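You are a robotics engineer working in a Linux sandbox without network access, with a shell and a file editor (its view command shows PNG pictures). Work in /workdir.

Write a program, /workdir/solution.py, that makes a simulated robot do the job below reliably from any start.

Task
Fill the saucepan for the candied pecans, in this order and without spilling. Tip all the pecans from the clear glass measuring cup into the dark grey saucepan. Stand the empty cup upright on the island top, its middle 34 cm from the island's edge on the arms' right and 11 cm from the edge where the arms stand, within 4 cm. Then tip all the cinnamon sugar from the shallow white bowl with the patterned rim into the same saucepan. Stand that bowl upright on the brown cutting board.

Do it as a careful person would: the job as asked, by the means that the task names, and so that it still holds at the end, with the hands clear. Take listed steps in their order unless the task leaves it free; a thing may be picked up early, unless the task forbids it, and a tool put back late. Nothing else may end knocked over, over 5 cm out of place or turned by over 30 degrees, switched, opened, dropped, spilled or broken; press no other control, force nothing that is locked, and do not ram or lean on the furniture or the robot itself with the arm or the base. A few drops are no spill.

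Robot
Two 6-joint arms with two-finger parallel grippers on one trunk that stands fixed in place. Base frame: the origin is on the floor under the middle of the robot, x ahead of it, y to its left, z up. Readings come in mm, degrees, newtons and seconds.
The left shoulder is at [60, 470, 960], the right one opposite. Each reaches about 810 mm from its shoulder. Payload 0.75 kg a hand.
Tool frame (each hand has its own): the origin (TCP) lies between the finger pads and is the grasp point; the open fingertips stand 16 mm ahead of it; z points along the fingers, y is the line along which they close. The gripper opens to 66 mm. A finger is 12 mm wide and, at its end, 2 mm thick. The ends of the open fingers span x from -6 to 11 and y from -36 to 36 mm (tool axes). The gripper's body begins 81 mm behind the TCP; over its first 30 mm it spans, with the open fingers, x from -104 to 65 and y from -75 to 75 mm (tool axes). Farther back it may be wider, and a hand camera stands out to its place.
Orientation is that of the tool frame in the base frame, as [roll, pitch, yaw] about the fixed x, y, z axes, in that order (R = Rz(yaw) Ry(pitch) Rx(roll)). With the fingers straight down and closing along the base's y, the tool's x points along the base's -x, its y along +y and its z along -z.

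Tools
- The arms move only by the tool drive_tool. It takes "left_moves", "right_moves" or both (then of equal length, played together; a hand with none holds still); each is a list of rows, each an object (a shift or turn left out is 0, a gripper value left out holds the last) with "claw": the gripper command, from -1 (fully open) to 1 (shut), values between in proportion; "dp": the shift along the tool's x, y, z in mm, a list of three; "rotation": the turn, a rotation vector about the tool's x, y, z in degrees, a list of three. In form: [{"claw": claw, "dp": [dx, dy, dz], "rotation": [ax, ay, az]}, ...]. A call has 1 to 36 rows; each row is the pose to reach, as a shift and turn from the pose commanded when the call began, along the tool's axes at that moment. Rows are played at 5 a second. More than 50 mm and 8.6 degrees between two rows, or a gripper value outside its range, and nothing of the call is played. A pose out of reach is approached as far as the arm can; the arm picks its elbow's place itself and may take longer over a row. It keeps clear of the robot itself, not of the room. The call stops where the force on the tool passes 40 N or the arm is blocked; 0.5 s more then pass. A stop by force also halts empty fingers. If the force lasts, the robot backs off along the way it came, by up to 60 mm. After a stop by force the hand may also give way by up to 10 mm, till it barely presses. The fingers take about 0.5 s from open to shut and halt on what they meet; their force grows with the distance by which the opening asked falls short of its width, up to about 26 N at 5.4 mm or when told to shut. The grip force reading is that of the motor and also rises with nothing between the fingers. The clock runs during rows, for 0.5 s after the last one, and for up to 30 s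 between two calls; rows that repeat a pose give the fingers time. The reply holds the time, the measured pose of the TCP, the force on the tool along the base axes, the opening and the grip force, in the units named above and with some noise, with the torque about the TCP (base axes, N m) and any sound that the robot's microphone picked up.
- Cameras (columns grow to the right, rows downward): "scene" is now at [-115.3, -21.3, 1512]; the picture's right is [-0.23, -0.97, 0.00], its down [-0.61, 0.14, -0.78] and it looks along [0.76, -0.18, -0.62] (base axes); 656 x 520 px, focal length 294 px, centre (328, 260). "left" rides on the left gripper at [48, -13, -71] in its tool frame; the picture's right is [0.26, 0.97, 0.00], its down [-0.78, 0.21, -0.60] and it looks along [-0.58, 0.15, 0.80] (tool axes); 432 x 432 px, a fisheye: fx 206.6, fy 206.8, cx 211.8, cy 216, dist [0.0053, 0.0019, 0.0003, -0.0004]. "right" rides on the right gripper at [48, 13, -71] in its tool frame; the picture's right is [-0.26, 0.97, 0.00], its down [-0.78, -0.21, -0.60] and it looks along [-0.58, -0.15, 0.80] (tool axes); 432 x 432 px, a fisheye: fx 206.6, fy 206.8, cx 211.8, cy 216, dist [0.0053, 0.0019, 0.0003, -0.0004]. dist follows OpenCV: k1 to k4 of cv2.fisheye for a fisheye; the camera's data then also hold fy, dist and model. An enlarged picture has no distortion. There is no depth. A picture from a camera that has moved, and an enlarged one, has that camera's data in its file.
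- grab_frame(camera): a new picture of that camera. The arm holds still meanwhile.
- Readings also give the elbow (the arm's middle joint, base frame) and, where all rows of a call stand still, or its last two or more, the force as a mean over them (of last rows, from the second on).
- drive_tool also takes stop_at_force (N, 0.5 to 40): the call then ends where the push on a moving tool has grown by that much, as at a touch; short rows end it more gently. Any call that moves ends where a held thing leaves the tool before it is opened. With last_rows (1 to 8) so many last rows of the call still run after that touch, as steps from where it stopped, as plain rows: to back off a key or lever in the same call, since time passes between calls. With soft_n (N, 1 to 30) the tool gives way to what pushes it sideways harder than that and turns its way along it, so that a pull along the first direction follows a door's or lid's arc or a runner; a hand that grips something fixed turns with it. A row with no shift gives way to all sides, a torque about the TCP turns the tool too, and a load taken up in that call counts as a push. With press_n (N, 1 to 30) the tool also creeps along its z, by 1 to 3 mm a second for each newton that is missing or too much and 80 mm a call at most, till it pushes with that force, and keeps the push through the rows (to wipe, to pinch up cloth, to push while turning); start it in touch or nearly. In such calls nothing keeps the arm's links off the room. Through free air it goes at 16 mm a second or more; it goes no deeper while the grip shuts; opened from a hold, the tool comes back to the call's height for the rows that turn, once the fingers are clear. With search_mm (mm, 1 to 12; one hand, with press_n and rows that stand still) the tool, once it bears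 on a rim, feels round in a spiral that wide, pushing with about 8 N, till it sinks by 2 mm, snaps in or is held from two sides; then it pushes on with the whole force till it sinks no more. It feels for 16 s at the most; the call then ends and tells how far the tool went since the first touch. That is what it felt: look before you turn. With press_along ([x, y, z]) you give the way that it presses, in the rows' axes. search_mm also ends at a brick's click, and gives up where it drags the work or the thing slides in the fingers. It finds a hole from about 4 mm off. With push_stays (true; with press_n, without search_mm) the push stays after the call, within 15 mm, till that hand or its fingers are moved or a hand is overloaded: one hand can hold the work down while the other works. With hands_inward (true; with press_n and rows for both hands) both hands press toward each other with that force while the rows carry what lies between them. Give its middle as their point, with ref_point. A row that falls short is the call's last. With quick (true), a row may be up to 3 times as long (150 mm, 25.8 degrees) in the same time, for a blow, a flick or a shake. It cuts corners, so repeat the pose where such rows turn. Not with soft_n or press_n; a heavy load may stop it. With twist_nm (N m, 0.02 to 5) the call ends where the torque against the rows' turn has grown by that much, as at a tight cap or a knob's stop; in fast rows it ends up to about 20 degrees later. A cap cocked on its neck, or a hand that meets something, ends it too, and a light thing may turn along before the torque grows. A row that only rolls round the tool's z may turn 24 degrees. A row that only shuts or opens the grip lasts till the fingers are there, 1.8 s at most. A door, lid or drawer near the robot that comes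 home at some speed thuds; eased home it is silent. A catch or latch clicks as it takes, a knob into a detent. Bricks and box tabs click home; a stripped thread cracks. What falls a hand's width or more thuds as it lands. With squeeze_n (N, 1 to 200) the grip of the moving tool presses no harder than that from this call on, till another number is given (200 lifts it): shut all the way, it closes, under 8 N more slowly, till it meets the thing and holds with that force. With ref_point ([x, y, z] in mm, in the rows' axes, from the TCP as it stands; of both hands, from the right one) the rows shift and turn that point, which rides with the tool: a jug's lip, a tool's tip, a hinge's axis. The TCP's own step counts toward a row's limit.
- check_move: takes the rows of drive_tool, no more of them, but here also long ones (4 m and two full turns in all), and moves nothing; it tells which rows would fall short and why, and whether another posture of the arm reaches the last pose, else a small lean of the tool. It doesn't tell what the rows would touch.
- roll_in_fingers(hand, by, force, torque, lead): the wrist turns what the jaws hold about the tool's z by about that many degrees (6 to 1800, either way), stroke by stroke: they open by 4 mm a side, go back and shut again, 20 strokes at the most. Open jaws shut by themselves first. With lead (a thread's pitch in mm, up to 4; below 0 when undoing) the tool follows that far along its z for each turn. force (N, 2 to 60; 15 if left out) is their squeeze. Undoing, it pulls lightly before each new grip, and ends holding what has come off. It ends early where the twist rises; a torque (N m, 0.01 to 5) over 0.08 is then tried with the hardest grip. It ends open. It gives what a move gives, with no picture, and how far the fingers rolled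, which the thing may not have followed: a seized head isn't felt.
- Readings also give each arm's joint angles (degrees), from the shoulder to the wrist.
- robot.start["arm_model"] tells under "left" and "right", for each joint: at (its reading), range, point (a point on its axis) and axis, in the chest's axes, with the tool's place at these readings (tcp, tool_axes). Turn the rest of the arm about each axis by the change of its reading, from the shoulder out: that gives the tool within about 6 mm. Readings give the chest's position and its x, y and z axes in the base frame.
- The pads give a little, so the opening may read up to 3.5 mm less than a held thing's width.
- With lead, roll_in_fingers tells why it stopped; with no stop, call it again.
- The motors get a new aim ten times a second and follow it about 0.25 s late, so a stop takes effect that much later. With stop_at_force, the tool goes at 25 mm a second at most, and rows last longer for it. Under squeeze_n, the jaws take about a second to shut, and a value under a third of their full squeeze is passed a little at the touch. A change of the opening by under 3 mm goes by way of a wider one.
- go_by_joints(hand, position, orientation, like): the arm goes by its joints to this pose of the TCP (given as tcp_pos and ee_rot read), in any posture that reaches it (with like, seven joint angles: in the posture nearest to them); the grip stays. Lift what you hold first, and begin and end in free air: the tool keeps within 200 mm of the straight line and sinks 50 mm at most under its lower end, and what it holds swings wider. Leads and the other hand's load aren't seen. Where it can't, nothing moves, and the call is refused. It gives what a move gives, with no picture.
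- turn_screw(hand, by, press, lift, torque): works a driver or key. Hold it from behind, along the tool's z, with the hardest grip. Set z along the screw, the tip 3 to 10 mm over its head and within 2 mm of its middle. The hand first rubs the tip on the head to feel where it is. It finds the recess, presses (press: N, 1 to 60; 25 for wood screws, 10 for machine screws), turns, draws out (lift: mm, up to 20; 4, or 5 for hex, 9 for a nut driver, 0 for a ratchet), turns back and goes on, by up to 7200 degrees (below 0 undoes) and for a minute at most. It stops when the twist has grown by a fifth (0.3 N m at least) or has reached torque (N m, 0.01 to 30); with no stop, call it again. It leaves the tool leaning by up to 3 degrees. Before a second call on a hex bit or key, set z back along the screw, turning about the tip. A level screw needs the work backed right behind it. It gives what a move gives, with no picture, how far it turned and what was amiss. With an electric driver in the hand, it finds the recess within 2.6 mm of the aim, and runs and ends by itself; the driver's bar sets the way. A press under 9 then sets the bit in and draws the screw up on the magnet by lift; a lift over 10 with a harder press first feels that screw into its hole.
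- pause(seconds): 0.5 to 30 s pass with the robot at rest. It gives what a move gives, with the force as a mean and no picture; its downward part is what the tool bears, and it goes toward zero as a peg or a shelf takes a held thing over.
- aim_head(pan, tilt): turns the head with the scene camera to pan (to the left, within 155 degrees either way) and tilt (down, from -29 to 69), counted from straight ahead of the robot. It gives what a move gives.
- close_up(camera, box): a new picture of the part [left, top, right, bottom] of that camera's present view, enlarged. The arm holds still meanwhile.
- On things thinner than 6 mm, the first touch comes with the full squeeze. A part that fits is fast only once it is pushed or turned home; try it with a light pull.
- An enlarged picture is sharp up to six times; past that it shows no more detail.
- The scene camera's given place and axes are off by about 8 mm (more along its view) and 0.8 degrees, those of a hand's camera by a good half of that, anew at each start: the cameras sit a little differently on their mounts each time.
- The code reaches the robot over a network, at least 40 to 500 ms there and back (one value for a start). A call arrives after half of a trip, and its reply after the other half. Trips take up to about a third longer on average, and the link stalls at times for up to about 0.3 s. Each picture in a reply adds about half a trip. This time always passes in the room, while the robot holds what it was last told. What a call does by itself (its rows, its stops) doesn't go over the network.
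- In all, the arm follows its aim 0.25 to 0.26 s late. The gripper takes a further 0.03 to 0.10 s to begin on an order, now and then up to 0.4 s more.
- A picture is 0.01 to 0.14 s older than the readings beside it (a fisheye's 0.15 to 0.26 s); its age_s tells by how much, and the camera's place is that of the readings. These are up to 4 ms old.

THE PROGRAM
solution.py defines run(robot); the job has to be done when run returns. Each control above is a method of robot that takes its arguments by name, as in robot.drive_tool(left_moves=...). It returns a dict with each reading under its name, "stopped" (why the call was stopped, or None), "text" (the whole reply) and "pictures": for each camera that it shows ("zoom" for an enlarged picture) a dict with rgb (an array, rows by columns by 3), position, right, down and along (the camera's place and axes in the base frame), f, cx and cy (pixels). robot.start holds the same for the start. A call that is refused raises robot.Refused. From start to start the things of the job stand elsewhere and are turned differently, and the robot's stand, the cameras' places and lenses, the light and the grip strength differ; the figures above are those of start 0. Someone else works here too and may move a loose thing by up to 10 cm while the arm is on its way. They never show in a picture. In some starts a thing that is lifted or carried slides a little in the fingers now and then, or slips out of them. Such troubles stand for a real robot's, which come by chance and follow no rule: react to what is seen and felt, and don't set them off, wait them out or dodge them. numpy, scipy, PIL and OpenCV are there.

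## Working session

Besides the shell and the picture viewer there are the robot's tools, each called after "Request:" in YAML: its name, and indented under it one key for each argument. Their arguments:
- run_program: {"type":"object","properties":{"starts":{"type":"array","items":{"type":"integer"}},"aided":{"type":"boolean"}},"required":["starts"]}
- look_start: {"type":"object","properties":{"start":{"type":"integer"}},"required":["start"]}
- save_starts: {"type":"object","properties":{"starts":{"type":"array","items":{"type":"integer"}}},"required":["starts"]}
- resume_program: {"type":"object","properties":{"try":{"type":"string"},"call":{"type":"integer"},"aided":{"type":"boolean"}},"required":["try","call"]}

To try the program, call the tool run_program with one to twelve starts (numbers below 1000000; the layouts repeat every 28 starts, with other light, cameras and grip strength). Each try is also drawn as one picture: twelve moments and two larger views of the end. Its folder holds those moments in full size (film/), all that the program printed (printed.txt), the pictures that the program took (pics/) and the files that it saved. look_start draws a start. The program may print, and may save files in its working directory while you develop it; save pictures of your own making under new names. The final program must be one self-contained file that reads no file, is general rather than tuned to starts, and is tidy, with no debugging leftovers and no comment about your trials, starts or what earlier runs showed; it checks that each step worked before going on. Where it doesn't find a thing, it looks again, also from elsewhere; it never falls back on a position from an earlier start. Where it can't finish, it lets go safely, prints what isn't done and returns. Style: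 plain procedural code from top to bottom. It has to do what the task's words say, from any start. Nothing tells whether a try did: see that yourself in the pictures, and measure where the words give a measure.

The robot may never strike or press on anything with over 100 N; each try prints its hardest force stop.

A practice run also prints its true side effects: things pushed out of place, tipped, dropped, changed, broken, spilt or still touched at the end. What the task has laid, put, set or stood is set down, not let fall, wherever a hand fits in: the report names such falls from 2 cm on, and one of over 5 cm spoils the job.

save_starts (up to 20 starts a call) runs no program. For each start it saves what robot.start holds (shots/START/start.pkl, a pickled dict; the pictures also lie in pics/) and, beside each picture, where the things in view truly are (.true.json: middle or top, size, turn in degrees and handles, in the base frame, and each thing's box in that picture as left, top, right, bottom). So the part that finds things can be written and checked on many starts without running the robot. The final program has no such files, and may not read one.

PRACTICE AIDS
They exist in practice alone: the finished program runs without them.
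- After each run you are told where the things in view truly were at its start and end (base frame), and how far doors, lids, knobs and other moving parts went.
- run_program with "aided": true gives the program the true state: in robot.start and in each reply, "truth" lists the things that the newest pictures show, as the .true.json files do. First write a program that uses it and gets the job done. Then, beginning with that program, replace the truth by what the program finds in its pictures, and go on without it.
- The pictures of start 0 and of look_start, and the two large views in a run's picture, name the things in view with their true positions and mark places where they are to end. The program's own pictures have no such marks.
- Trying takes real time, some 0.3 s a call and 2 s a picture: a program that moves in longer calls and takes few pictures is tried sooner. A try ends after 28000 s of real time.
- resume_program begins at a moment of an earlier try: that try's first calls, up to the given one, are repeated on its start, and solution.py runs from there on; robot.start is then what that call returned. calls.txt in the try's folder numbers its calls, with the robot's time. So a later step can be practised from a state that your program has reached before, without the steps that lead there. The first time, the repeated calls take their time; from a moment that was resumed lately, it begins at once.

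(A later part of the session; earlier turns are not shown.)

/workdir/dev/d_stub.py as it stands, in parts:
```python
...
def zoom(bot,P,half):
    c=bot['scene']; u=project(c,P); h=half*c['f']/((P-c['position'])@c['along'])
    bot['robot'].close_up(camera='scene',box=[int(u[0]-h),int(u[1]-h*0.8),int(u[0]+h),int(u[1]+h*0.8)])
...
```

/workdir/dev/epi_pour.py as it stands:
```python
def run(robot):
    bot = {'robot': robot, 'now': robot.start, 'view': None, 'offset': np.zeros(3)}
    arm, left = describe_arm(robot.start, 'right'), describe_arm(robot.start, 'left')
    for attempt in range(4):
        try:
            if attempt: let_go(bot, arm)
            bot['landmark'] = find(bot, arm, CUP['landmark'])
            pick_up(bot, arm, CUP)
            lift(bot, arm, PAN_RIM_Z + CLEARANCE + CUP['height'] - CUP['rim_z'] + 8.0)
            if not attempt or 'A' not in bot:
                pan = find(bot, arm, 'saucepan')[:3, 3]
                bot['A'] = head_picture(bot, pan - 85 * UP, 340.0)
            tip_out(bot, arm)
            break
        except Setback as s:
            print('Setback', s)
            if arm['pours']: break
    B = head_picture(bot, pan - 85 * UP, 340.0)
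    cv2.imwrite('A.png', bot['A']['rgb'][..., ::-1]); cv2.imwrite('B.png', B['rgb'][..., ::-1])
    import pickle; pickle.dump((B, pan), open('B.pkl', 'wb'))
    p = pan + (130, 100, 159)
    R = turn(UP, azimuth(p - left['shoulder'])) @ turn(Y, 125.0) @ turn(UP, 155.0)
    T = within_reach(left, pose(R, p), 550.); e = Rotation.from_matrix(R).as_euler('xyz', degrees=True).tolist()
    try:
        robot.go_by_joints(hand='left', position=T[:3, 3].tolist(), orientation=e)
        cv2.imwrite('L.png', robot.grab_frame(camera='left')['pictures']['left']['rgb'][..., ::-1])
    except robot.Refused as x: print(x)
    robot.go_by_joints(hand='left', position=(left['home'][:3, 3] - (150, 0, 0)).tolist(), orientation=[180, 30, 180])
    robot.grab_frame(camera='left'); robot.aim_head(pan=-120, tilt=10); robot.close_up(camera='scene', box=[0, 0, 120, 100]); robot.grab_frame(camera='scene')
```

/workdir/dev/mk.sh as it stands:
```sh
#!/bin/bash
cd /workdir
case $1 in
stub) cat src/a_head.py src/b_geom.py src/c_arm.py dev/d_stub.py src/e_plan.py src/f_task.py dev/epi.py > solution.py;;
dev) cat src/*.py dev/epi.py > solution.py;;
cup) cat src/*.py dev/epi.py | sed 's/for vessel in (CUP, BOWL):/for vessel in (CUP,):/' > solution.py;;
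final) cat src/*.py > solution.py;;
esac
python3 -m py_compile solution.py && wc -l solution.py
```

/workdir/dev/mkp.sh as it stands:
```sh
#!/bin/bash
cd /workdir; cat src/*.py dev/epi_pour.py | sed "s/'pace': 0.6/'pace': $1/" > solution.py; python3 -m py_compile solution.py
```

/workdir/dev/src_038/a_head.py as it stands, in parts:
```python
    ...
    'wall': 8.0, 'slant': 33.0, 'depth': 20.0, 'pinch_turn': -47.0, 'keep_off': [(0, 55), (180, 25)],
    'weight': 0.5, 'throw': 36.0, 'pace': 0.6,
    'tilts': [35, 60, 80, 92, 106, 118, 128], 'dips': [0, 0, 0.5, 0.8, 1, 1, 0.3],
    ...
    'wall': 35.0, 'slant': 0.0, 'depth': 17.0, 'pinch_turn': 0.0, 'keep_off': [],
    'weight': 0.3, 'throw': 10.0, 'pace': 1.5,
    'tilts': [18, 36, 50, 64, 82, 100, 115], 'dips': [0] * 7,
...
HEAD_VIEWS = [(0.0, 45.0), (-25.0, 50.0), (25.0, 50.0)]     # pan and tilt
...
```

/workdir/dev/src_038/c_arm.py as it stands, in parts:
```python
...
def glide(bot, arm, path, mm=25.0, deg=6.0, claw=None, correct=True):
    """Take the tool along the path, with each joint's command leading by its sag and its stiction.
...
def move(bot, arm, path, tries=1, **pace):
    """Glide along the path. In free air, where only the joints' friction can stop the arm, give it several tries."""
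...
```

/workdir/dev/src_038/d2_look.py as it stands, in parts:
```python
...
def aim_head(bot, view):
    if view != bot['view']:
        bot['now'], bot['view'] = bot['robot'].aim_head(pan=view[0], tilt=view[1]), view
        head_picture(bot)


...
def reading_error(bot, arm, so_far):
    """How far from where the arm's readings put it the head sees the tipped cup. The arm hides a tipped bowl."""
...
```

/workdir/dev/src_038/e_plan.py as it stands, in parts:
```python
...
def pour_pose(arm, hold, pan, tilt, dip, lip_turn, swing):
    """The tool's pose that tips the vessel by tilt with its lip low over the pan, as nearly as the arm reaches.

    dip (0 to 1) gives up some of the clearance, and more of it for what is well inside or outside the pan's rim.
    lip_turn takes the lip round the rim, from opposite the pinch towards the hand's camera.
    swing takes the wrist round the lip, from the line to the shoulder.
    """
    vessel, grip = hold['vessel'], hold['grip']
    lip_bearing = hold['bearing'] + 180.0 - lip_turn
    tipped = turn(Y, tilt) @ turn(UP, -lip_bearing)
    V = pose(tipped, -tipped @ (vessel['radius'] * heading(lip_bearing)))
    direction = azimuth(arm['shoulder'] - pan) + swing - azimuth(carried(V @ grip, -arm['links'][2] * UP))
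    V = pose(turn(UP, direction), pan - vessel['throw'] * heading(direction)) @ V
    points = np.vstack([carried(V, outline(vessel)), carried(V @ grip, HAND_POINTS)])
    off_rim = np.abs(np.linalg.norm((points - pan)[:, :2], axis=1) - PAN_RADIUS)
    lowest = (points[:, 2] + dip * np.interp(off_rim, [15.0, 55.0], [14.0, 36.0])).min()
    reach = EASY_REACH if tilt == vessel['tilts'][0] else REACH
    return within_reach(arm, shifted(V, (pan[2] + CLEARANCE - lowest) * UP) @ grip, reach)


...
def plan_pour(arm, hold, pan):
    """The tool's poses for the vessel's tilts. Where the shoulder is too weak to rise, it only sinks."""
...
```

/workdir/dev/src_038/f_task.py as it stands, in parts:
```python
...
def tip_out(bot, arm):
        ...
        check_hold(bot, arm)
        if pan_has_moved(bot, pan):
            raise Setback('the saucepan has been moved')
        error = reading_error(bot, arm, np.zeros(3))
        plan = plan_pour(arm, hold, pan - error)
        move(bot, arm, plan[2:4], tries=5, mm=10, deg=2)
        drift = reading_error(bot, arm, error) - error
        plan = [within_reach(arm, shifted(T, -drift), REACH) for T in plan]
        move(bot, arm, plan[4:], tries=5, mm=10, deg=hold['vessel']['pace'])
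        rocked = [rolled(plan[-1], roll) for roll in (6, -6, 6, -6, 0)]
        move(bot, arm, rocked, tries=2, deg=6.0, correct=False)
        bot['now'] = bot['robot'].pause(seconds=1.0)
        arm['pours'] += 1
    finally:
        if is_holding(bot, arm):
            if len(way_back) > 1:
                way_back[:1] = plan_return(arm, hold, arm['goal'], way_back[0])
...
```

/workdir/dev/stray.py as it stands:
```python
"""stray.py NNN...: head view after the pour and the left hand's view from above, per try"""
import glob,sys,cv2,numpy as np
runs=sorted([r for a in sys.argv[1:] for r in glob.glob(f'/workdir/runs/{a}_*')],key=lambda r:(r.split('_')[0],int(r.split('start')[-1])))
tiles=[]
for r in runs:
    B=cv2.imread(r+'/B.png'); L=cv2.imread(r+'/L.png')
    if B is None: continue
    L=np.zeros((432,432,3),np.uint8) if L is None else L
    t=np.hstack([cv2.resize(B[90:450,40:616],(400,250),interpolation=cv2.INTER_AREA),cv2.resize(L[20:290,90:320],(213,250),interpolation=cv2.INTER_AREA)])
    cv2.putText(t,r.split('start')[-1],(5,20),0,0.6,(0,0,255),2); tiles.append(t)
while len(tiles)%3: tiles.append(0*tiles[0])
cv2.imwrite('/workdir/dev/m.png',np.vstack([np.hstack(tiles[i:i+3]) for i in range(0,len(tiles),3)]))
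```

View /workdir/dev/m.png

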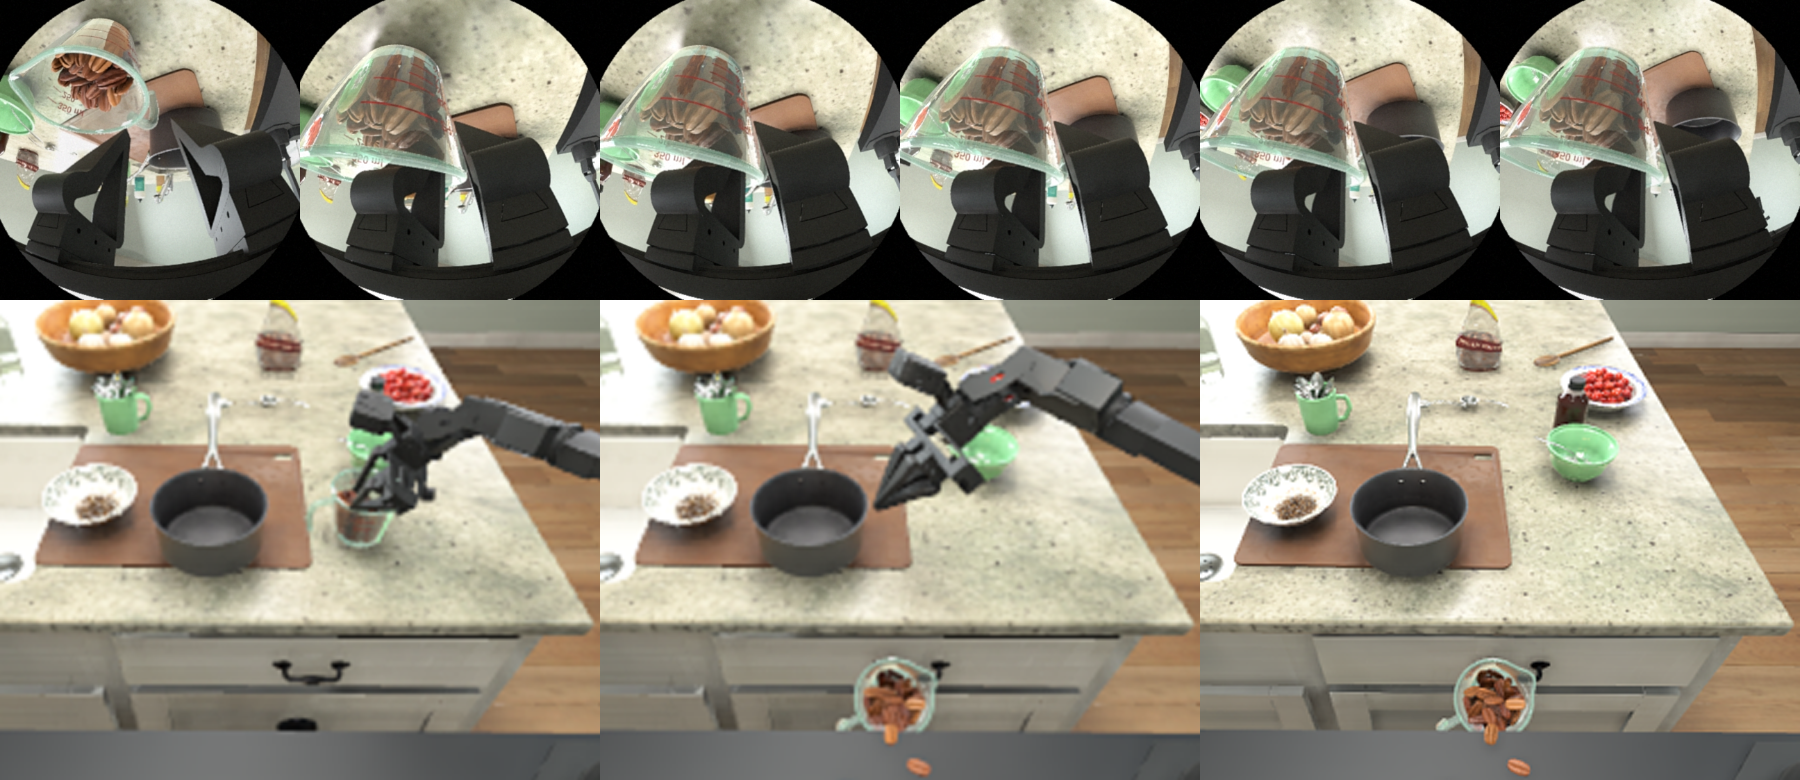

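```bash
cd /workdir/dev; python3 - <<'EOF'
import glob,pickle
for r in sorted(glob.glob('/workdir/runs/03[46]_*')):
    c=[l.split() for l in open(r+'/calls.txt')]
    print(r[-12:],round(float(c[2][1])-float(c[0][1]),2),[int(x[0]) for x in c if x[-1]=='close_up'][:6],end=' | ')
EOF
cat > body.py <<'EOF'
aim_head(bot,HEAD_VIEWS[0])
error=reading_error(bot,arm,np.zeros(3))
plan=plan_pour(arm,hold,pan-error)
move(bot,arm,plan[2:4],tries=5,mm=10,deg=3)
glide(bot,arm,plan[4:6],mm=40,deg=8)
for i in range(14):
    r=robot.close_up(camera='scene',box=[253,180,403,300]); print(r['time_s'],end=' ')
EOF
```

```text
/034_start60 0.5 [4, 7, 23, 28, 29, 31] | /034_start66 0.2 [4, 7, 30, 33, 49, 54] | /034_start70 0.2 [4, 7, 23, 28, 29, 31] | /034_start73 0.7 [4, 7, 24, 29, 30, 32] | /034_start76 0.2 [4, 7, 23, 28, 29, 31] | s/034_start9 0.9 [4, 7, 23, 28, 29, 31] | 036_start128 0.3 [4, 7, 23, 28, 29, 31] | 036_start131 0.4 [4, 7, 23, 28, 29, 31] | 036_start133 0.2 [4, 7, 23, 28, 29, 31] | 036_start134 0.4 [4, 7, 23, 28, 29, 31] | 036_start135 0.3 [4, 7, 23, 28, 29, 31] | 036_start136 0.3 [4, 7, 23, 28, 29, 31] | 036_start137 0.8 [4, 7, 33, 36, 52, 57] | 036_start138 0.5 [4, 7, 24, 29, 30, 32] | 036_start139 0.7 [4, 7, 23, 28, 29, 31] | 036_start140 0.7 [4, 7, 23, 28, 29, 31] | 036_start141 0.4 [4, 7, 23, 28, 29, 31] | 036_start142 0.2 [4, 7, 23, 28, 29, 31] | 
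```

```bash
cd /workdir/dev; python3 res.py 036_start142 28 body.py; python3 -m py_compile ../solution.py
```

```text
(no output)
```

Request:
resume_program:
  try: "036_start142"
  call: 28
  aided: true

```text
start 142: the program crashed; ended at 40 s after 6 calls; force stops 0; side effects: measuring cup tipped; measuring cup is still touched; picture: runs/047_start142/film.png
truly, at the start (base frame, mm): glass measuring cup middle [484.0, -179.0, 961.0], turned -75.0 degrees; saucepan middle [548.0, 47.0, 988.0], turned 0.0 degrees; island top middle [940.0, 427.0, 898.0], turned 90.0 degrees; patterned bowl middle [584.0, 250.0, 946.0], turned 175.0 degrees
truly, at the end (base frame, mm): glass measuring cup middle [445.0, 101.0, 1110.0], turned -156.0 degrees; saucepan middle [548.0, 47.0, 988.0], turned 0.0 degrees; island top middle [940.0, 427.0, 898.0], turned 90.0 degrees; patterned bowl middle [584.0, 250.0, 946.0], turned 175.0 degrees; cutting board middle [572.0, 106.0, 918.0], turned 89.0 degrees; sugar spoon middle [656.0, -235.0, 962.0], turned -88.0 degrees; tasting spoon middle [814.0, 248.0, 972.0], turned -112.0 degrees; small green bowl middle [656.0, -263.0, 949.0], turned 90.0 degrees; island top drawer middle [504.0, -120.0, 752.0], slid to 0.0 (shut 0.0, open 390.0); tasting spoon middle [816.0, 252.0, 971.0], turned -63.0 degrees; tasting spoon middle [807.0, 259.0, 971.0], turned 101.0 degrees; green mug middle [812.0, 240.0, 958.0], turned -84.0 degrees; tasting spoon middle [810.0, 262.0, 971.0], turned 52.0 degrees; tasting spoon middle [816.0, 260.0, 972.0], turned -6.0 degrees
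truly, parts that move: island top drawer slides from 0 (shut) to 390 (open) mm: 0 at the start, 0 to 0 on the way, 0 at the end
Traceback (most recent call last):
  File "solution.py", line 1023, in run
    try: _run(_Rec(robot))
         ~~~~^^^^^^^^^^^^^
  File "solution.py", line 969, in run
    r=robot.close_up(camera='scene',box=[253,180,403,300]); print(r['time_s'],end=' ')
                                                                  ~^^^^^^^^^^
KeyError: 'time_s'
```

```bash
cd /workdir/dev; python3 - <<'EOF'
import cv2,glob,numpy as np
Z=sorted(glob.glob('/workdir/runs/047*/pics/*zoom.png'))[-14:][:10]
ims=[cv2.resize(cv2.imread(z)[60:480,80:560],(360,315),interpolation=cv2.INTER_AREA) for z in Z]
cv2.imwrite('m.png',np.vstack([np.hstack(ims[:5]),np.hstack(ims[5:])]))
EOF
```

```text
Traceback (most recent call last):
  File "<stdin>", line 4, in <module>
ValueError: need at least one array to concatenate
```

View /workdir/dev/m.png

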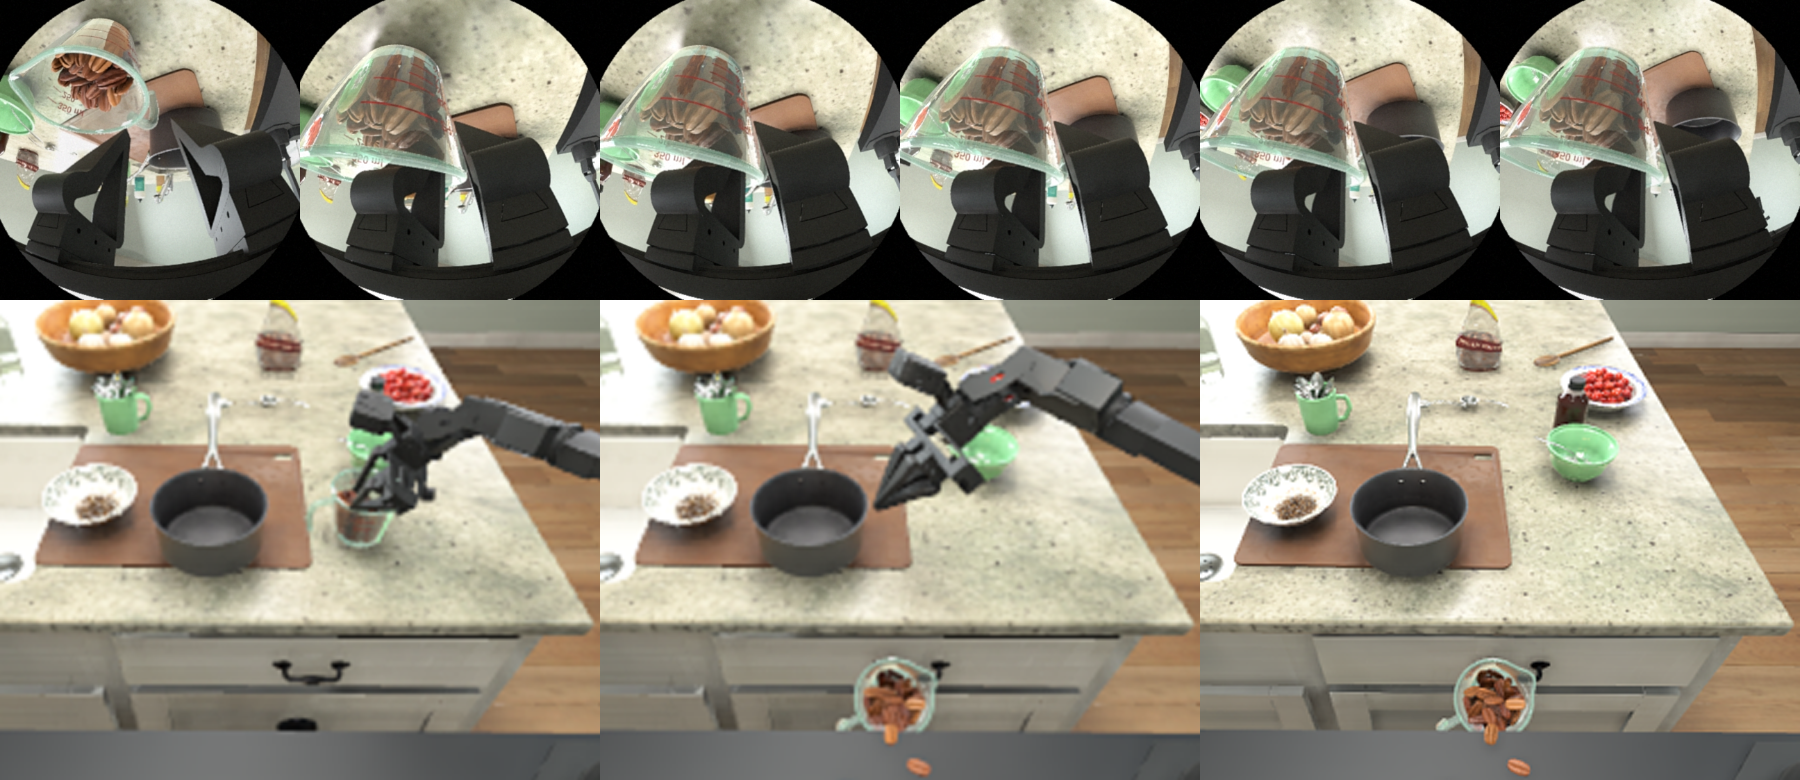

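```bash
cd /workdir/dev; sed -i "s/; print(r\['time_s'\],end=' ')//; s/plan\[4:6\],mm=40,deg=8/[plan[4],steps(arm,plan[4],plan[5],1000,gap(plan[4],plan[5])[1]*0.51)[0]],mm=40,deg=8/" body.py; python3 res.py 036_start142 28 body.py; python3 -m py_compile ../solution.py
```

```text
(no output)
```

Request:
resume_program:
  try: "036_start142"
  call: 28
  aided: true

```text
start 142: the program ran to its end; ended at 41 s after 19 calls; force stops 0; side effects: measuring cup tipped; measuring cup is still touched; picture: runs/048_start142/film.png
truly, at the start (base frame, mm): glass measuring cup middle [484.0, -179.0, 961.0], turned -75.0 degrees; saucepan middle [548.0, 47.0, 988.0], turned 0.0 degrees; island top middle [940.0, 427.0, 898.0], turned 90.0 degrees; patterned bowl middle [584.0, 250.0, 946.0], turned 175.0 degrees
truly, at the end (base frame, mm): glass measuring cup middle [442.0, 104.0, 1104.0], turned -162.0 degrees; saucepan middle [548.0, 47.0, 988.0], turned 0.0 degrees; island top middle [940.0, 427.0, 898.0], turned 90.0 degrees; patterned bowl middle [584.0, 250.0, 946.0], turned 175.0 degrees; cutting board middle [572.0, 106.0, 918.0], turned 89.0 degrees; sugar spoon middle [656.0, -235.0, 962.0], turned -88.0 degrees; island top drawer middle [504.0, -120.0, 752.0], slid to 0.0 (shut 0.0, open 390.0); small green bowl middle [656.0, -263.0, 949.0], turned 90.0 degrees; tasting spoon middle [807.0, 259.0, 971.0], turned 101.0 degrees; tasting spoon middle [816.0, 252.0, 971.0], turned -63.0 degrees; green mug middle [812.0, 240.0, 958.0], turned -84.0 degrees; tasting spoon middle [810.0, 262.0, 971.0], turned 52.0 degrees
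truly, parts that move: island top drawer slides from 0 (shut) to 390 (open) mm: 0 at the start, 0 to 0 on the way, 0 at the end
```

```bash
cd /workdir/dev; tail -14 ../runs/048*/calls.txt | awk '{printf "%s ", $2}'; python3 - <<'EOF'
import cv2,glob,numpy as np
Z=sorted(glob.glob('/workdir/runs/048*/pics/*zoom.png'))[-14:][:10]
ims=[cv2.resize(cv2.imread(z)[60:480,80:560],(360,315),interpolation=cv2.INTER_AREA) for z in Z]
cv2.imwrite('m.png',np.vstack([np.hstack(ims[:5]),np.hstack(ims[5:])]))
EOF
```

```text
39.4 39.5 39.7 39.8 39.9 40.0 40.2 40.3 40.4 40.6 40.7 40.8 41.0 41.1 
```

View /workdir/dev/m.png

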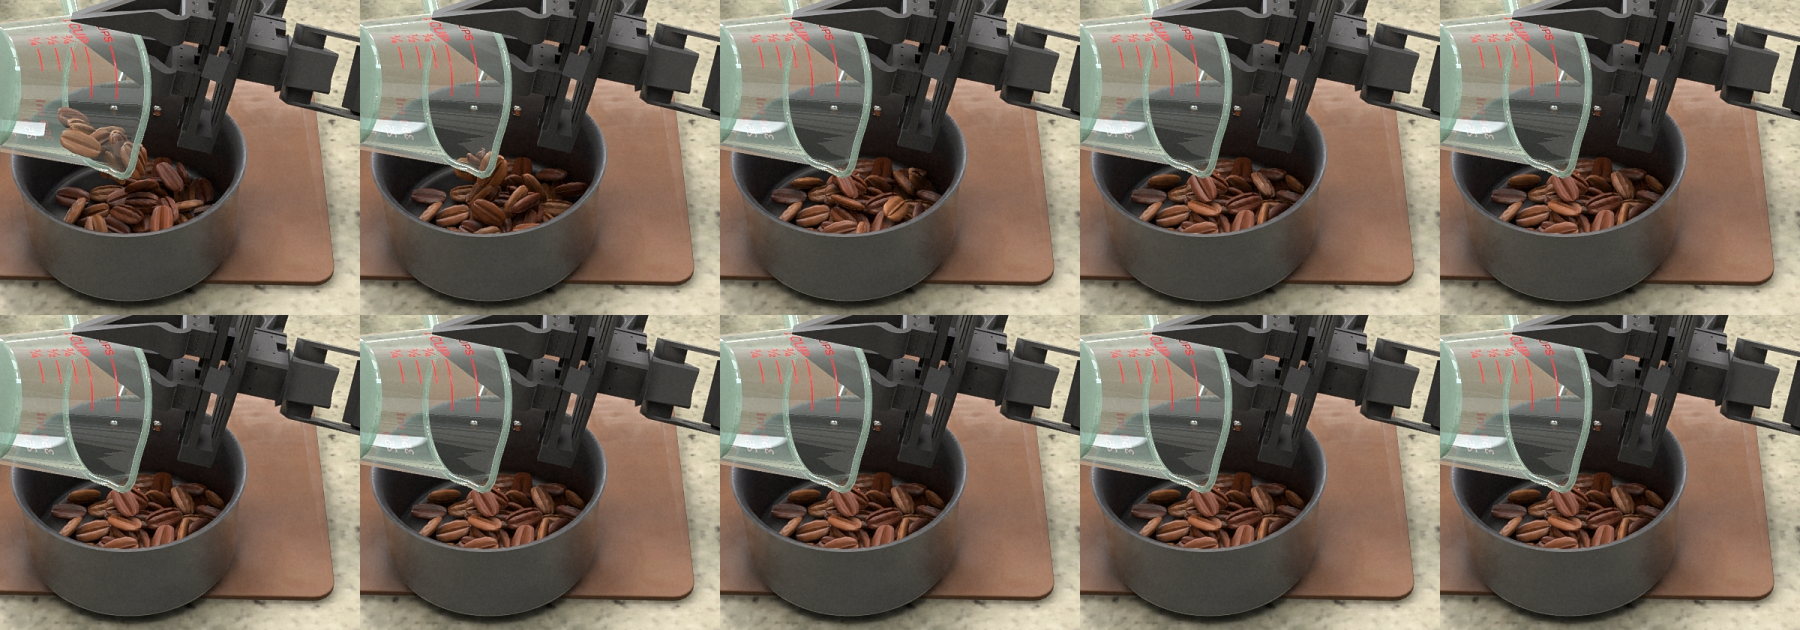

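```bash
cd /workdir/dev; python3 - <<'EOF'
import cv2,glob,numpy as np,pickle,os
ims=[]
for r in sorted(glob.glob('/workdir/runs/03[46]_*')):
    c=[l.split() for l in open(r+'/calls.txt')]
    k=[i for i,x in enumerate(c) if x[-1]=='pause'][0]
    nz=sum(x[-1]=='close_up' for x in c[:k+2])
    z=sorted(glob.glob(r+'/pics/*zoom.png'))[nz-1]
    i=cv2.imread(z); ims.append(cv2.resize(i[150:470,150:510],(300,267),interpolation=cv2.INTER_AREA))
cv2.imwrite('m.png',np.vstack([np.hstack(ims[i:i+6]) for i in range(0,18,6)]))
EOF
cat clr.py
```

```text
exec(''.join(open(f'/workdir/src/{f}.py').read() for f in ('a_head','b_geom','c_arm','e_plan')))
import sys,pickle
np.set_printoptions(suppress=True,linewidth=200)
if len(sys.argv)>1: exec(sys.argv[1])
L=pickle.load(open('/workdir/runs/030_start70/log.pkl','rb')); H=[d['arm']['hold'] for d in L if d['call']=='pause' and d['arm']['hold']]
def dense(P): return np.vstack([np.linspace(a,b,9) for a,b in itertools.combinations(P,2)])
parts={'rail':dense(HAND_POINTS[:8]),'cam':dense(HAND_POINTS[8:12]),'stalk':dense(HAND_POINTS[12:18]),'wrist':dense(HAND_POINTS[18:])}
cup=np.vstack([circle(57-14*s,-93*s,72) for s in np.linspace(0,1,12)]+[[(-69,0,0)]])
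def dist(P,pan):
    d=P-pan; ring=np.hypot(np.hypot(d[:,0],d[:,1])-90,np.maximum(d[:,2],0))
    t=np.clip(d[:,0],90,268); hd=np.sqrt((d[:,0]-t)**2+np.maximum(abs(d[:,1])-12,0)**2+np.maximum(d[:,2]-np.interp(t,[90,160,268],[-5,30,49]),0)**2)
    return min(ring.min(),hd.min())
for sh in ((0,0),(0,-100),(50,50),(0,50),(50,-50),(70,60)):
    arm={'shoulder':np.array([60,-470,960.]),'links':[305.8,300,199.7]}; pan=np.array([460+sh[0],47+sh[1],1006.]); hold=dict(H[0],vessel=CUP)
    plan=plan_pour(arm,hold,pan); way=plan+plan_return(arm,hold,plan[-1],plan[0]); out=[]
    for A,B in zip(way,way[1:]):
        D={k:min(dist(carried(T,P),pan) for T in steps(arm,A,B,8,2)) for k,P in dict(parts,cup=carried(np.linalg.inv(hold['grip']),cup)).items()}
        k=min(D,key=D.get); out.append('%s %d'%(k,D[k]))
    lips=[]
    for T in plan[3:]:
        lips.append(int(landing(hold,T,pan)[1]))
    print(sh,' | '.join(out),'lip',lips,'swing',round(gap(way[6],way[7])[1]))
```

View /workdir/dev/m.png

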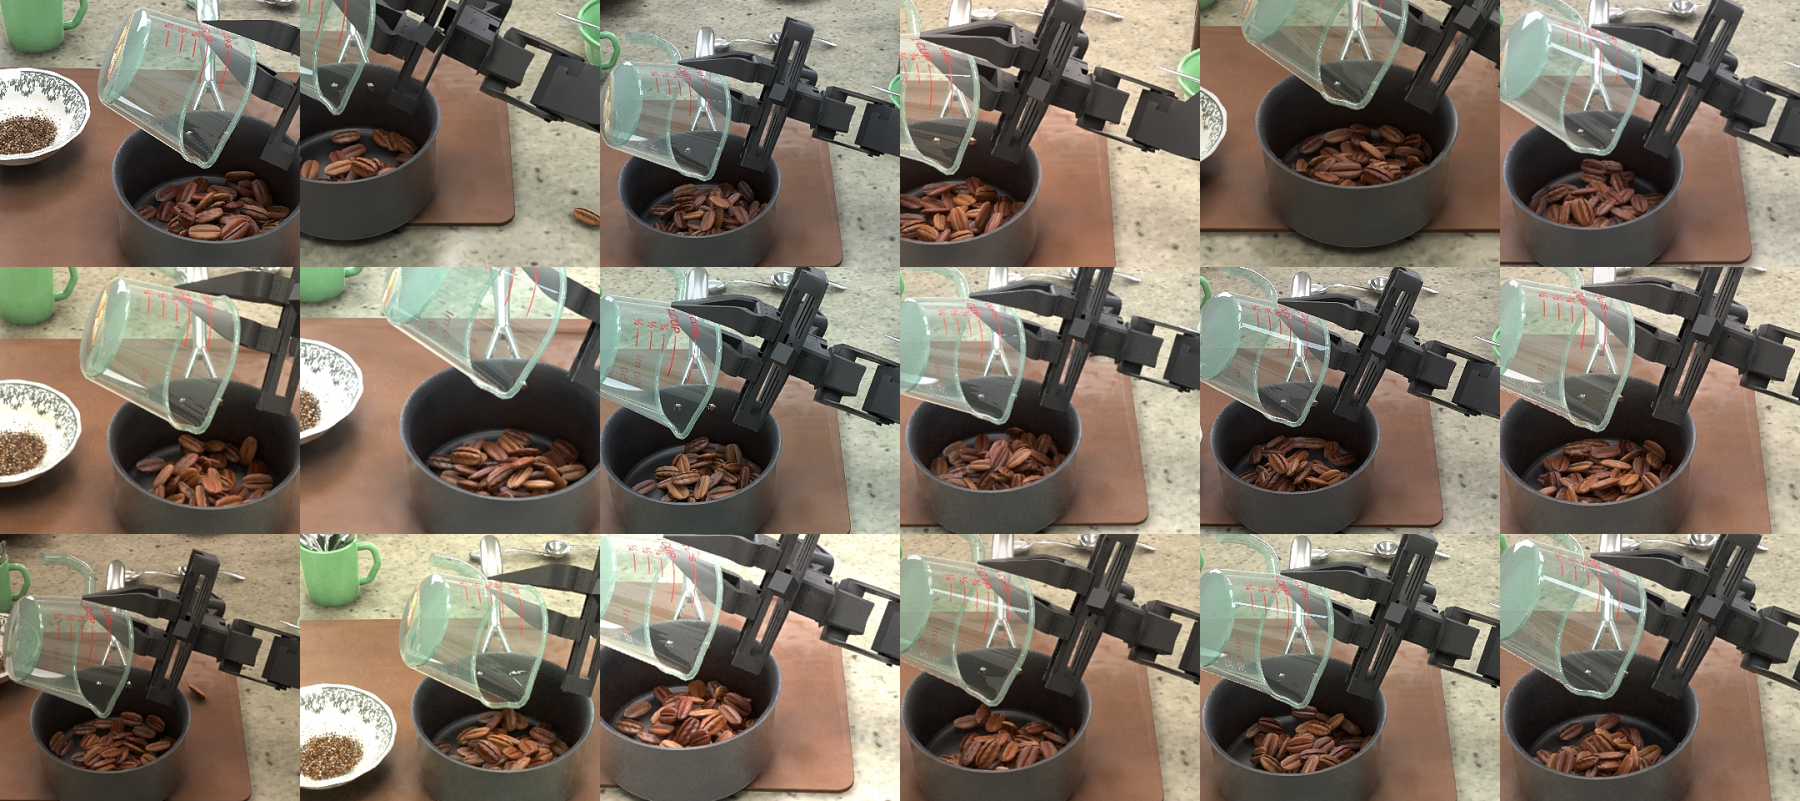

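```bash
cd /workdir/dev
python3 - <<'EOF'
s=open('epi_pour.py').read()
s=s[:s.index("    robot.go_by_joints(hand='left', position=(left['home']")]
s+="""    robot.go_by_joints(hand='left', position=(left['home'][:3, 3] - (150, 0, 0)).tolist(), orientation=[180, 30, 180])
    try: robot.go_by_joints(hand='right', position=[150, -650, 1200], orientation=[180, 0, 130])
    except robot.Refused: pass
    robot.grab_frame(camera='left'); robot.grab_frame(camera='right'); robot.aim_head(pan=-120, tilt=10); robot.close_up(camera='scene', box=[0, 0, 120, 100]); robot.grab_frame(camera='scene')
"""
open('epi_pour.py','w').write(s)
EOF
./mkp.sh 1.5; sed -i 's/(pan\[2\] + CLEARANCE - lowest)/(pan[2] + CLEARANCE + 70 * (tilt > 70) - lowest)/' ../solution.py; grep -c "70 \* (tilt" ../solution.py
```

```text
1
```

Request:
run_program:
  starts: [321,322,323,324,326,327,329,330,331,332,333,335]
  aided: true

```text
start 321: the program ran to its end; ended at 83 s after 51 calls; force stops 0; side effects: measuring cup is still touched; picture: runs/049_start321/film.png
truly, at the start (base frame, mm): glass measuring cup middle [484.0, -179.0, 961.0], turned -75.0 degrees; saucepan middle [548.0, 47.0, 988.0], turned 0.0 degrees; island top middle [940.0, 427.0, 898.0], turned 90.0 degrees; patterned bowl middle [618.0, 243.0, 946.0], turned -94.0 degrees
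truly, at the end (base frame, mm): glass measuring cup middle [130.0, -674.0, 1155.0], turned 178.0 degrees; saucepan middle [548.0, 47.0, 988.0], turned 0.0 degrees; island top middle [940.0, 427.0, 898.0], turned 90.0 degrees
truly, parts that move: island top drawer slides from 0 (shut) to 390 (open) mm: 0 at the start, 0 to 0 on the way, 0 at the end

start 322: the program ran to its end; ended at 93 s after 51 calls; force stops 0; side effects: measuring cup is still touched; picture: runs/049_start322/film.png
truly, at the start (base frame, mm): glass measuring cup middle [484.0, -179.0, 961.0], turned -75.0 degrees; saucepan middle [548.0, 47.0, 988.0], turned 0.0 degrees; island top middle [940.0, 427.0, 898.0], turned 90.0 degrees; patterned bowl middle [531.0, 266.0, 946.0], turned 6.0 degrees
truly, at the end (base frame, mm): glass measuring cup middle [131.0, -676.0, 1150.0], turned 158.0 degrees; saucepan middle [548.0, 47.0, 988.0], turned 0.0 degrees; island top middle [940.0, 427.0, 898.0], turned 90.0 degrees
truly, parts that move: island top drawer slides from 0 (shut) to 390 (open) mm: 0 at the start, 0 to 0 on the way, 0 at the end

start 323: the program ran to its end; ended at 77 s after 52 calls; force stops 0; side effects: measuring cup is still touched; picture: runs/049_start323/film.png
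truly, at the start (base frame, mm): glass measuring cup middle [484.0, -179.0, 961.0], turned -75.0 degrees; saucepan middle [548.0, 47.0, 988.0], turned 0.0 degrees; island top middle [940.0, 427.0, 898.0], turned 90.0 degrees; patterned bowl middle [507.0, 256.0, 946.0], turned 94.0 degrees
truly, at the end (base frame, mm): glass measuring cup middle [130.0, -678.0, 1158.0], turned 166.0 degrees; saucepan middle [548.0, 47.0, 988.0], turned 0.0 degrees; island top middle [940.0, 427.0, 898.0], turned 90.0 degrees; patterned bowl middle [507.0, 256.0, 946.0], turned 94.0 degrees; cutting board top [572.0, 106.0, 921.0], turned 90.0 degrees
truly, parts that move: island top drawer slides from 0 (shut) to 390 (open) mm: 0 at the start, 0 to 0 on the way, 0 at the end

start 324: the program ran to its end; ended at 80 s after 51 calls; force stops 0; side effects: measuring cup is still touched; picture: runs/049_start324/film.png
truly, at the start (base frame, mm): glass measuring cup middle [484.0, -279.0, 961.0], turned -75.0 degrees; saucepan middle [548.0, -53.0, 988.0], turned 0.0 degrees; island top middle [940.0, 327.0, 898.0], turned 90.0 degrees; patterned bowl middle [518.0, 145.0, 946.0], turned -78.0 degrees; small green bowl middle [656.0, -363.0, 949.0], turned 90.0 degrees; sugar spoon middle [656.0, -335.0, 962.0], turned -88.0 degrees
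truly, at the end (base frame, mm): glass measuring cup middle [115.0, -680.0, 1143.0], turned 178.0 degrees; saucepan middle [548.0, -53.0, 988.0], turned 0.0 degrees; island top middle [940.0, 327.0, 898.0], turned 90.0 degrees; patterned bowl middle [518.0, 145.0, 946.0], turned -78.0 degrees
truly, parts that move: island top drawer slides from 0 (shut) to 390 (open) mm: 0 at the start, 0 to 0 on the way, 0 at the end

start 326: the program ran to its end; ended at 88 s after 51 calls; force stops 0; side effects: measuring cup is still touched; picture: runs/049_start326/film.png
truly, at the start (base frame, mm): glass measuring cup middle [484.0, -179.0, 961.0], turned -75.0 degrees; saucepan middle [548.0, 47.0, 988.0], turned 0.0 degrees; island top middle [940.0, 427.0, 898.0], turned 90.0 degrees; patterned bowl middle [607.0, 234.0, 946.0], turned -177.0 degrees
truly, at the end (base frame, mm): glass measuring cup middle [127.0, -675.0, 1163.0], turned 162.0 degrees; saucepan middle [548.0, 47.0, 988.0], turned 0.0 degrees; island top middle [940.0, 427.0, 898.0], turned 90.0 degrees; cutting board top [572.0, 106.0, 921.0], turned 90.0 degrees
truly, parts that move: island top drawer slides from 0 (shut) to 390 (open) mm: 0 at the start, 0 to 0 on the way, 0 at the end

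start 327: the program ran to its end; ended at 89 s after 51 calls; force stops 0; side effects: measuring cup is still touched; picture: runs/049_start327/film.png
truly, at the start (base frame, mm): glass measuring cup middle [484.0, -279.0, 961.0], turned -75.0 degrees; saucepan middle [548.0, -53.0, 988.0], turned 0.0 degrees; island top middle [940.0, 327.0, 898.0], turned 90.0 degrees; patterned bowl middle [556.0, 156.0, 946.0], turned -10.0 degrees; small green bowl middle [656.0, -363.0, 949.0], turned 90.0 degrees; sugar spoon middle [656.0, -335.0, 962.0], turned -88.0 degrees
truly, at the end (base frame, mm): glass measuring cup middle [132.0, -671.0, 1157.0], turned -176.0 degrees; saucepan middle [548.0, -53.0, 988.0], turned 0.0 degrees; island top middle [940.0, 327.0, 898.0], turned 90.0 degrees; patterned bowl middle [556.0, 156.0, 946.0], turned -10.0 degrees; cutting board top [572.0, 6.0, 921.0], turned 90.0 degrees
truly, parts that move: island top drawer slides from 0 (shut) to 390 (open) mm: 0 at the start, 0 to 0 on the way, 0 at the end

start 329: the program ran to its end; ended at 94 s after 53 calls; force stops 0; side effects: measuring cup is still touched; picture: runs/049_start329/film.png
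truly, at the start (base frame, mm): glass measuring cup middle [484.0, -179.0, 961.0], turned -75.0 degrees; saucepan middle [548.0, 47.0, 988.0], turned 0.0 degrees; island top middle [940.0, 427.0, 898.0], turned 90.0 degrees; patterned bowl middle [496.0, 264.0, 946.0], turned -97.0 degrees
truly, at the end (base frame, mm): glass measuring cup middle [125.0, -680.0, 1161.0], turned 168.0 degrees; saucepan middle [548.0, 47.0, 988.0], turned 0.0 degrees; island top middle [940.0, 427.0, 898.0], turned 90.0 degrees; patterned bowl middle [496.0, 264.0, 946.0], turned -97.0 degrees; cutting board top [572.0, 106.0, 921.0], turned 90.0 degrees
truly, parts that move: island top drawer slides from 0 (shut) to 390 (open) mm: 0 at the start, 0 to 0 on the way, 0 at the end

start 330: the program ran to its end; ended at 96 s after 51 calls; force stops 0; side effects: measuring cup is still touched; picture: runs/049_start330/film.png
truly, at the start (base frame, mm): glass measuring cup middle [484.0, -179.0, 961.0], turned -75.0 degrees; saucepan middle [548.0, 47.0, 988.0], turned 0.0 degrees; island top middle [940.0, 427.0, 898.0], turned 90.0 degrees; patterned bowl middle [517.0, 248.0, 946.0], turned -171.0 degrees
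truly, at the end (base frame, mm): glass measuring cup middle [126.0, -669.0, 1162.0], turned 171.0 degrees; saucepan middle [548.0, 47.0, 988.0], turned 0.0 degrees; island top middle [940.0, 427.0, 898.0], turned 90.0 degrees
truly, parts that move: island top drawer slides from 0 (shut) to 390 (open) mm: 0 at the start, 0 to 0 on the way, 0 at the end

start 331: the program ran to its end; ended at 78 s after 51 calls; force stops 0; side effects: measuring cup is still touched; picture: runs/049_start331/film.png
truly, at the start (base frame, mm): glass measuring cup middle [484.0, -179.0, 961.0], turned -75.0 degrees; saucepan middle [548.0, 47.0, 988.0], turned 0.0 degrees; island top middle [940.0, 427.0, 898.0], turned 90.0 degrees; patterned bowl middle [491.0, 235.0, 946.0], turned -90.0 degrees
truly, at the end (base frame, mm): glass measuring cup middle [132.0, -674.0, 1151.0], turned 158.0 degrees; saucepan middle [548.0, 47.0, 988.0], turned 0.0 degrees; island top middle [940.0, 427.0, 898.0], turned 90.0 degrees; patterned bowl middle [491.0, 235.0, 946.0], turned -90.0 degrees
truly, parts that move: island top drawer slides from 0 (shut) to 390 (open) mm: 0 at the start, 0 to 0 on the way, 0 at the end

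start 332: the program ran to its end; ended at 132 s after 72 calls; force stops 0; side effects: measuring cup is still touched; picture: runs/049_start332/film.png
truly, at the start (base frame, mm): glass measuring cup middle [484.0, -179.0, 961.0], turned -75.0 degrees; saucepan middle [548.0, 47.0, 988.0], turned 0.0 degrees; island top middle [940.0, 427.0, 898.0], turned 90.0 degrees; patterned bowl middle [605.0, 265.0, 946.0], turned -84.0 degrees
truly, at the end (base frame, mm): glass measuring cup middle [139.0, -672.0, 1156.0], turned -180.0 degrees; saucepan middle [548.0, 47.0, 988.0], turned 0.0 degrees; island top middle [940.0, 427.0, 898.0], turned 90.0 degrees; cutting board top [572.0, 106.0, 921.0], turned 90.0 degrees
truly, parts that move: island top drawer slides from 0 (shut) to 390 (open) mm: 0 at the start, 0 to 0 on the way, 0 at the end
Setback the measuring cup has left the fingers

start 333: the program ran to its end; ended at 95 s after 51 calls; force stops 0; side effects: measuring cup is still touched; picture: runs/049_start333/film.png
truly, at the start (base frame, mm): glass measuring cup middle [484.0, -179.0, 961.0], turned -75.0 degrees; saucepan middle [548.0, 47.0, 988.0], turned 0.0 degrees; island top middle [940.0, 427.0, 898.0], turned 90.0 degrees; patterned bowl middle [642.0, 230.0, 946.0], turned 179.0 degrees
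truly, at the end (base frame, mm): glass measuring cup middle [118.0, -680.0, 1167.0], turned 166.0 degrees; saucepan middle [548.0, 47.0, 988.0], turned 0.0 degrees; island top middle [940.0, 427.0, 898.0], turned 90.0 degrees
truly, parts that move: island top drawer slides from 0 (shut) to 390 (open) mm: 0 at the start, 0 to 0 on the way, 0 at the end

start 335: the program ran to its end; ended at 77 s after 51 calls; force stops 0; side effects: measuring cup is still touched; picture: runs/049_start335/film.png
truly, at the start (base frame, mm): glass measuring cup middle [484.0, -179.0, 961.0], turned -75.0 degrees; saucepan middle [548.0, 47.0, 988.0], turned 0.0 degrees; island top middle [940.0, 427.0, 898.0], turned 90.0 degrees; patterned bowl middle [585.0, 240.0, 946.0], turned -83.0 degrees
truly, at the end (base frame, mm): glass measuring cup middle [127.0, -683.0, 1155.0], turned 159.0 degrees; saucepan middle [548.0, 47.0, 988.0], turned 0.0 degrees; island top middle [940.0, 427.0, 898.0], turned 90.0 degrees; patterned bowl middle [585.0, 240.0, 946.0], turned -83.0 degrees; cutting board top [572.0, 106.0, 921.0], turned 90.0 degrees
truly, parts that move: island top drawer slides from 0 (shut) to 390 (open) mm: 0 at the start, 0 to 0 on the way, 0 at the end
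```

```bash
cd /workdir/dev; python3 stray.py 049
```

```text
(no output)
```

View /workdir/dev/m.png

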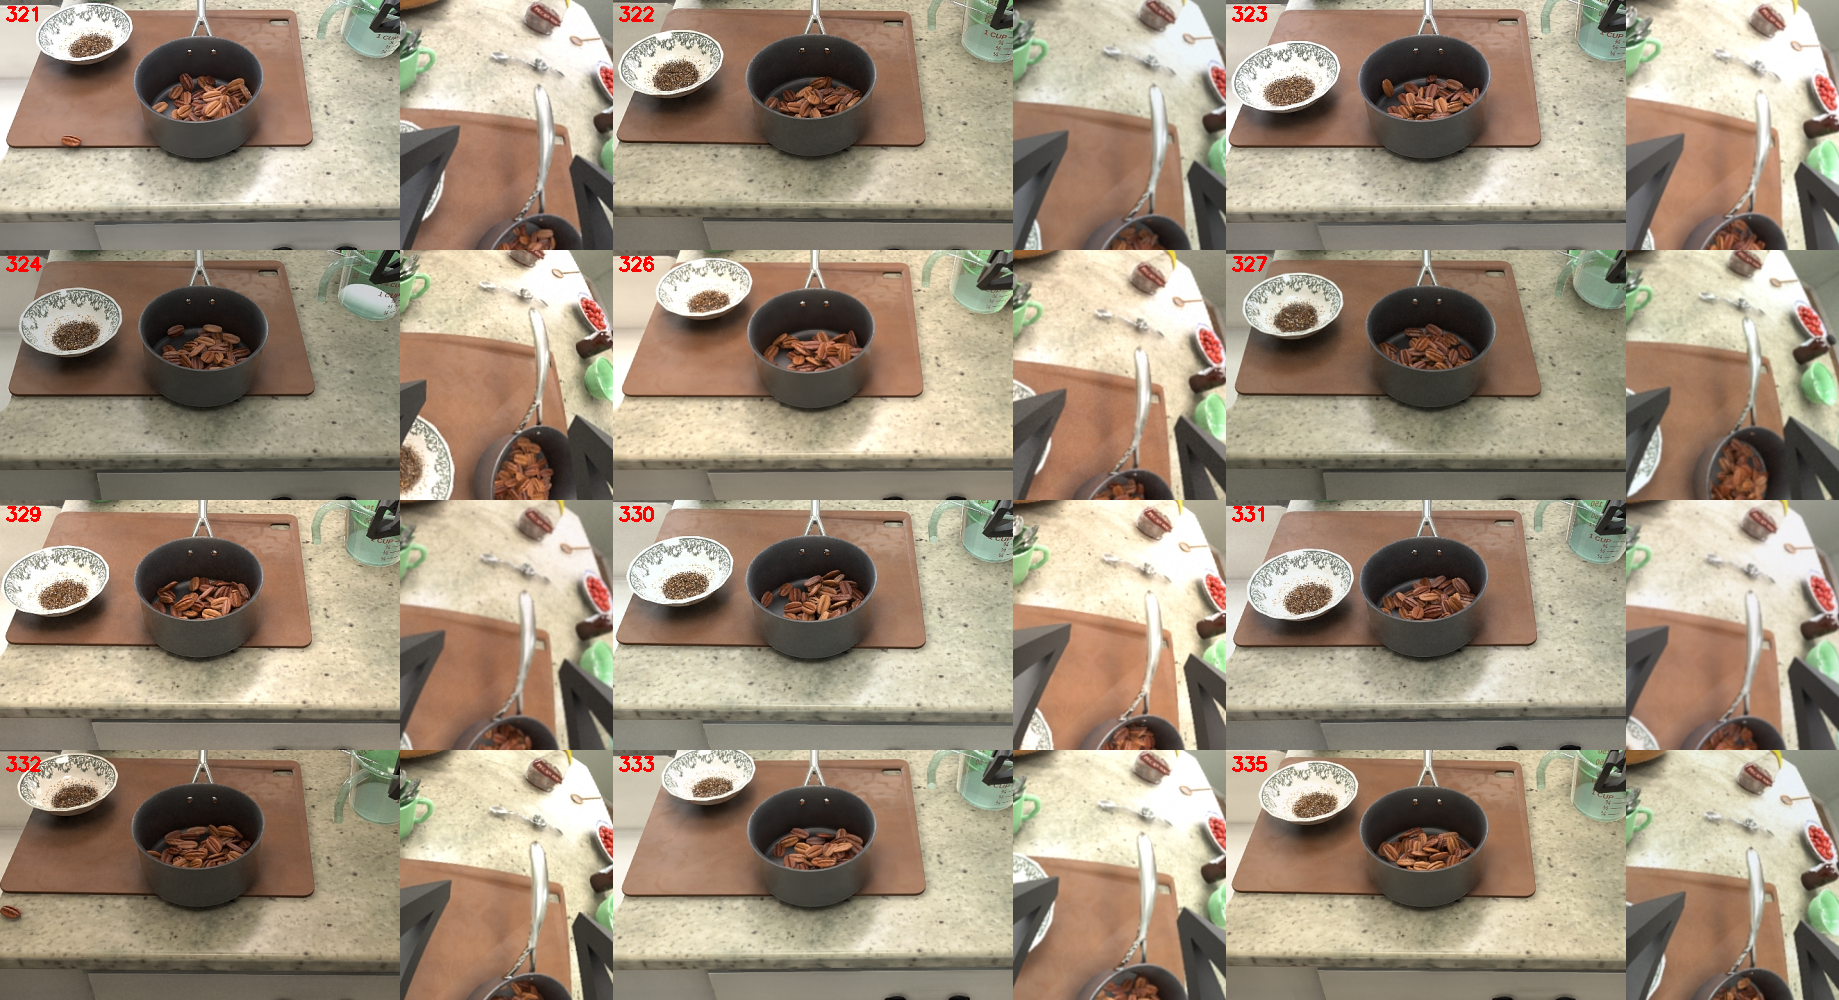

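```bash
cd /workdir
sed -i "s/, 'pace': 0.6,/,/; s/, 'pace': 1.5,/,/" src/a_head.py; sed -i "s/deg=hold\['vessel'\]\['pace'\]/deg=1.5/" src/f_task.py; diff -r src dev/src_038; dev/mk.sh final; grep -c "'pace'" solution.py; python3 -m pyflakes solution.py 2>&1 | head -3; awk 'length>120' solution.py | wc -l
```

```text
diff -r src/a_head.py dev/src_038/a_head.py
25c25
<     'weight': 0.5, 'throw': 36.0,
---
>     'weight': 0.5, 'throw': 36.0, 'pace': 0.6,
35c35
<     'weight': 0.3, 'throw': 10.0,
---
>     'weight': 0.3, 'throw': 10.0, 'pace': 1.5,
diff -r src/f_task.py dev/src_038/f_task.py
92c92
<         move(bot, arm, plan[4:], tries=5, mm=10, deg=1.5)
---
>         move(bot, arm, plan[4:], tries=5, mm=10, deg=hold['vessel']['pace'])
954 solution.py
0
python3.13: No module named pyflakes
0
```

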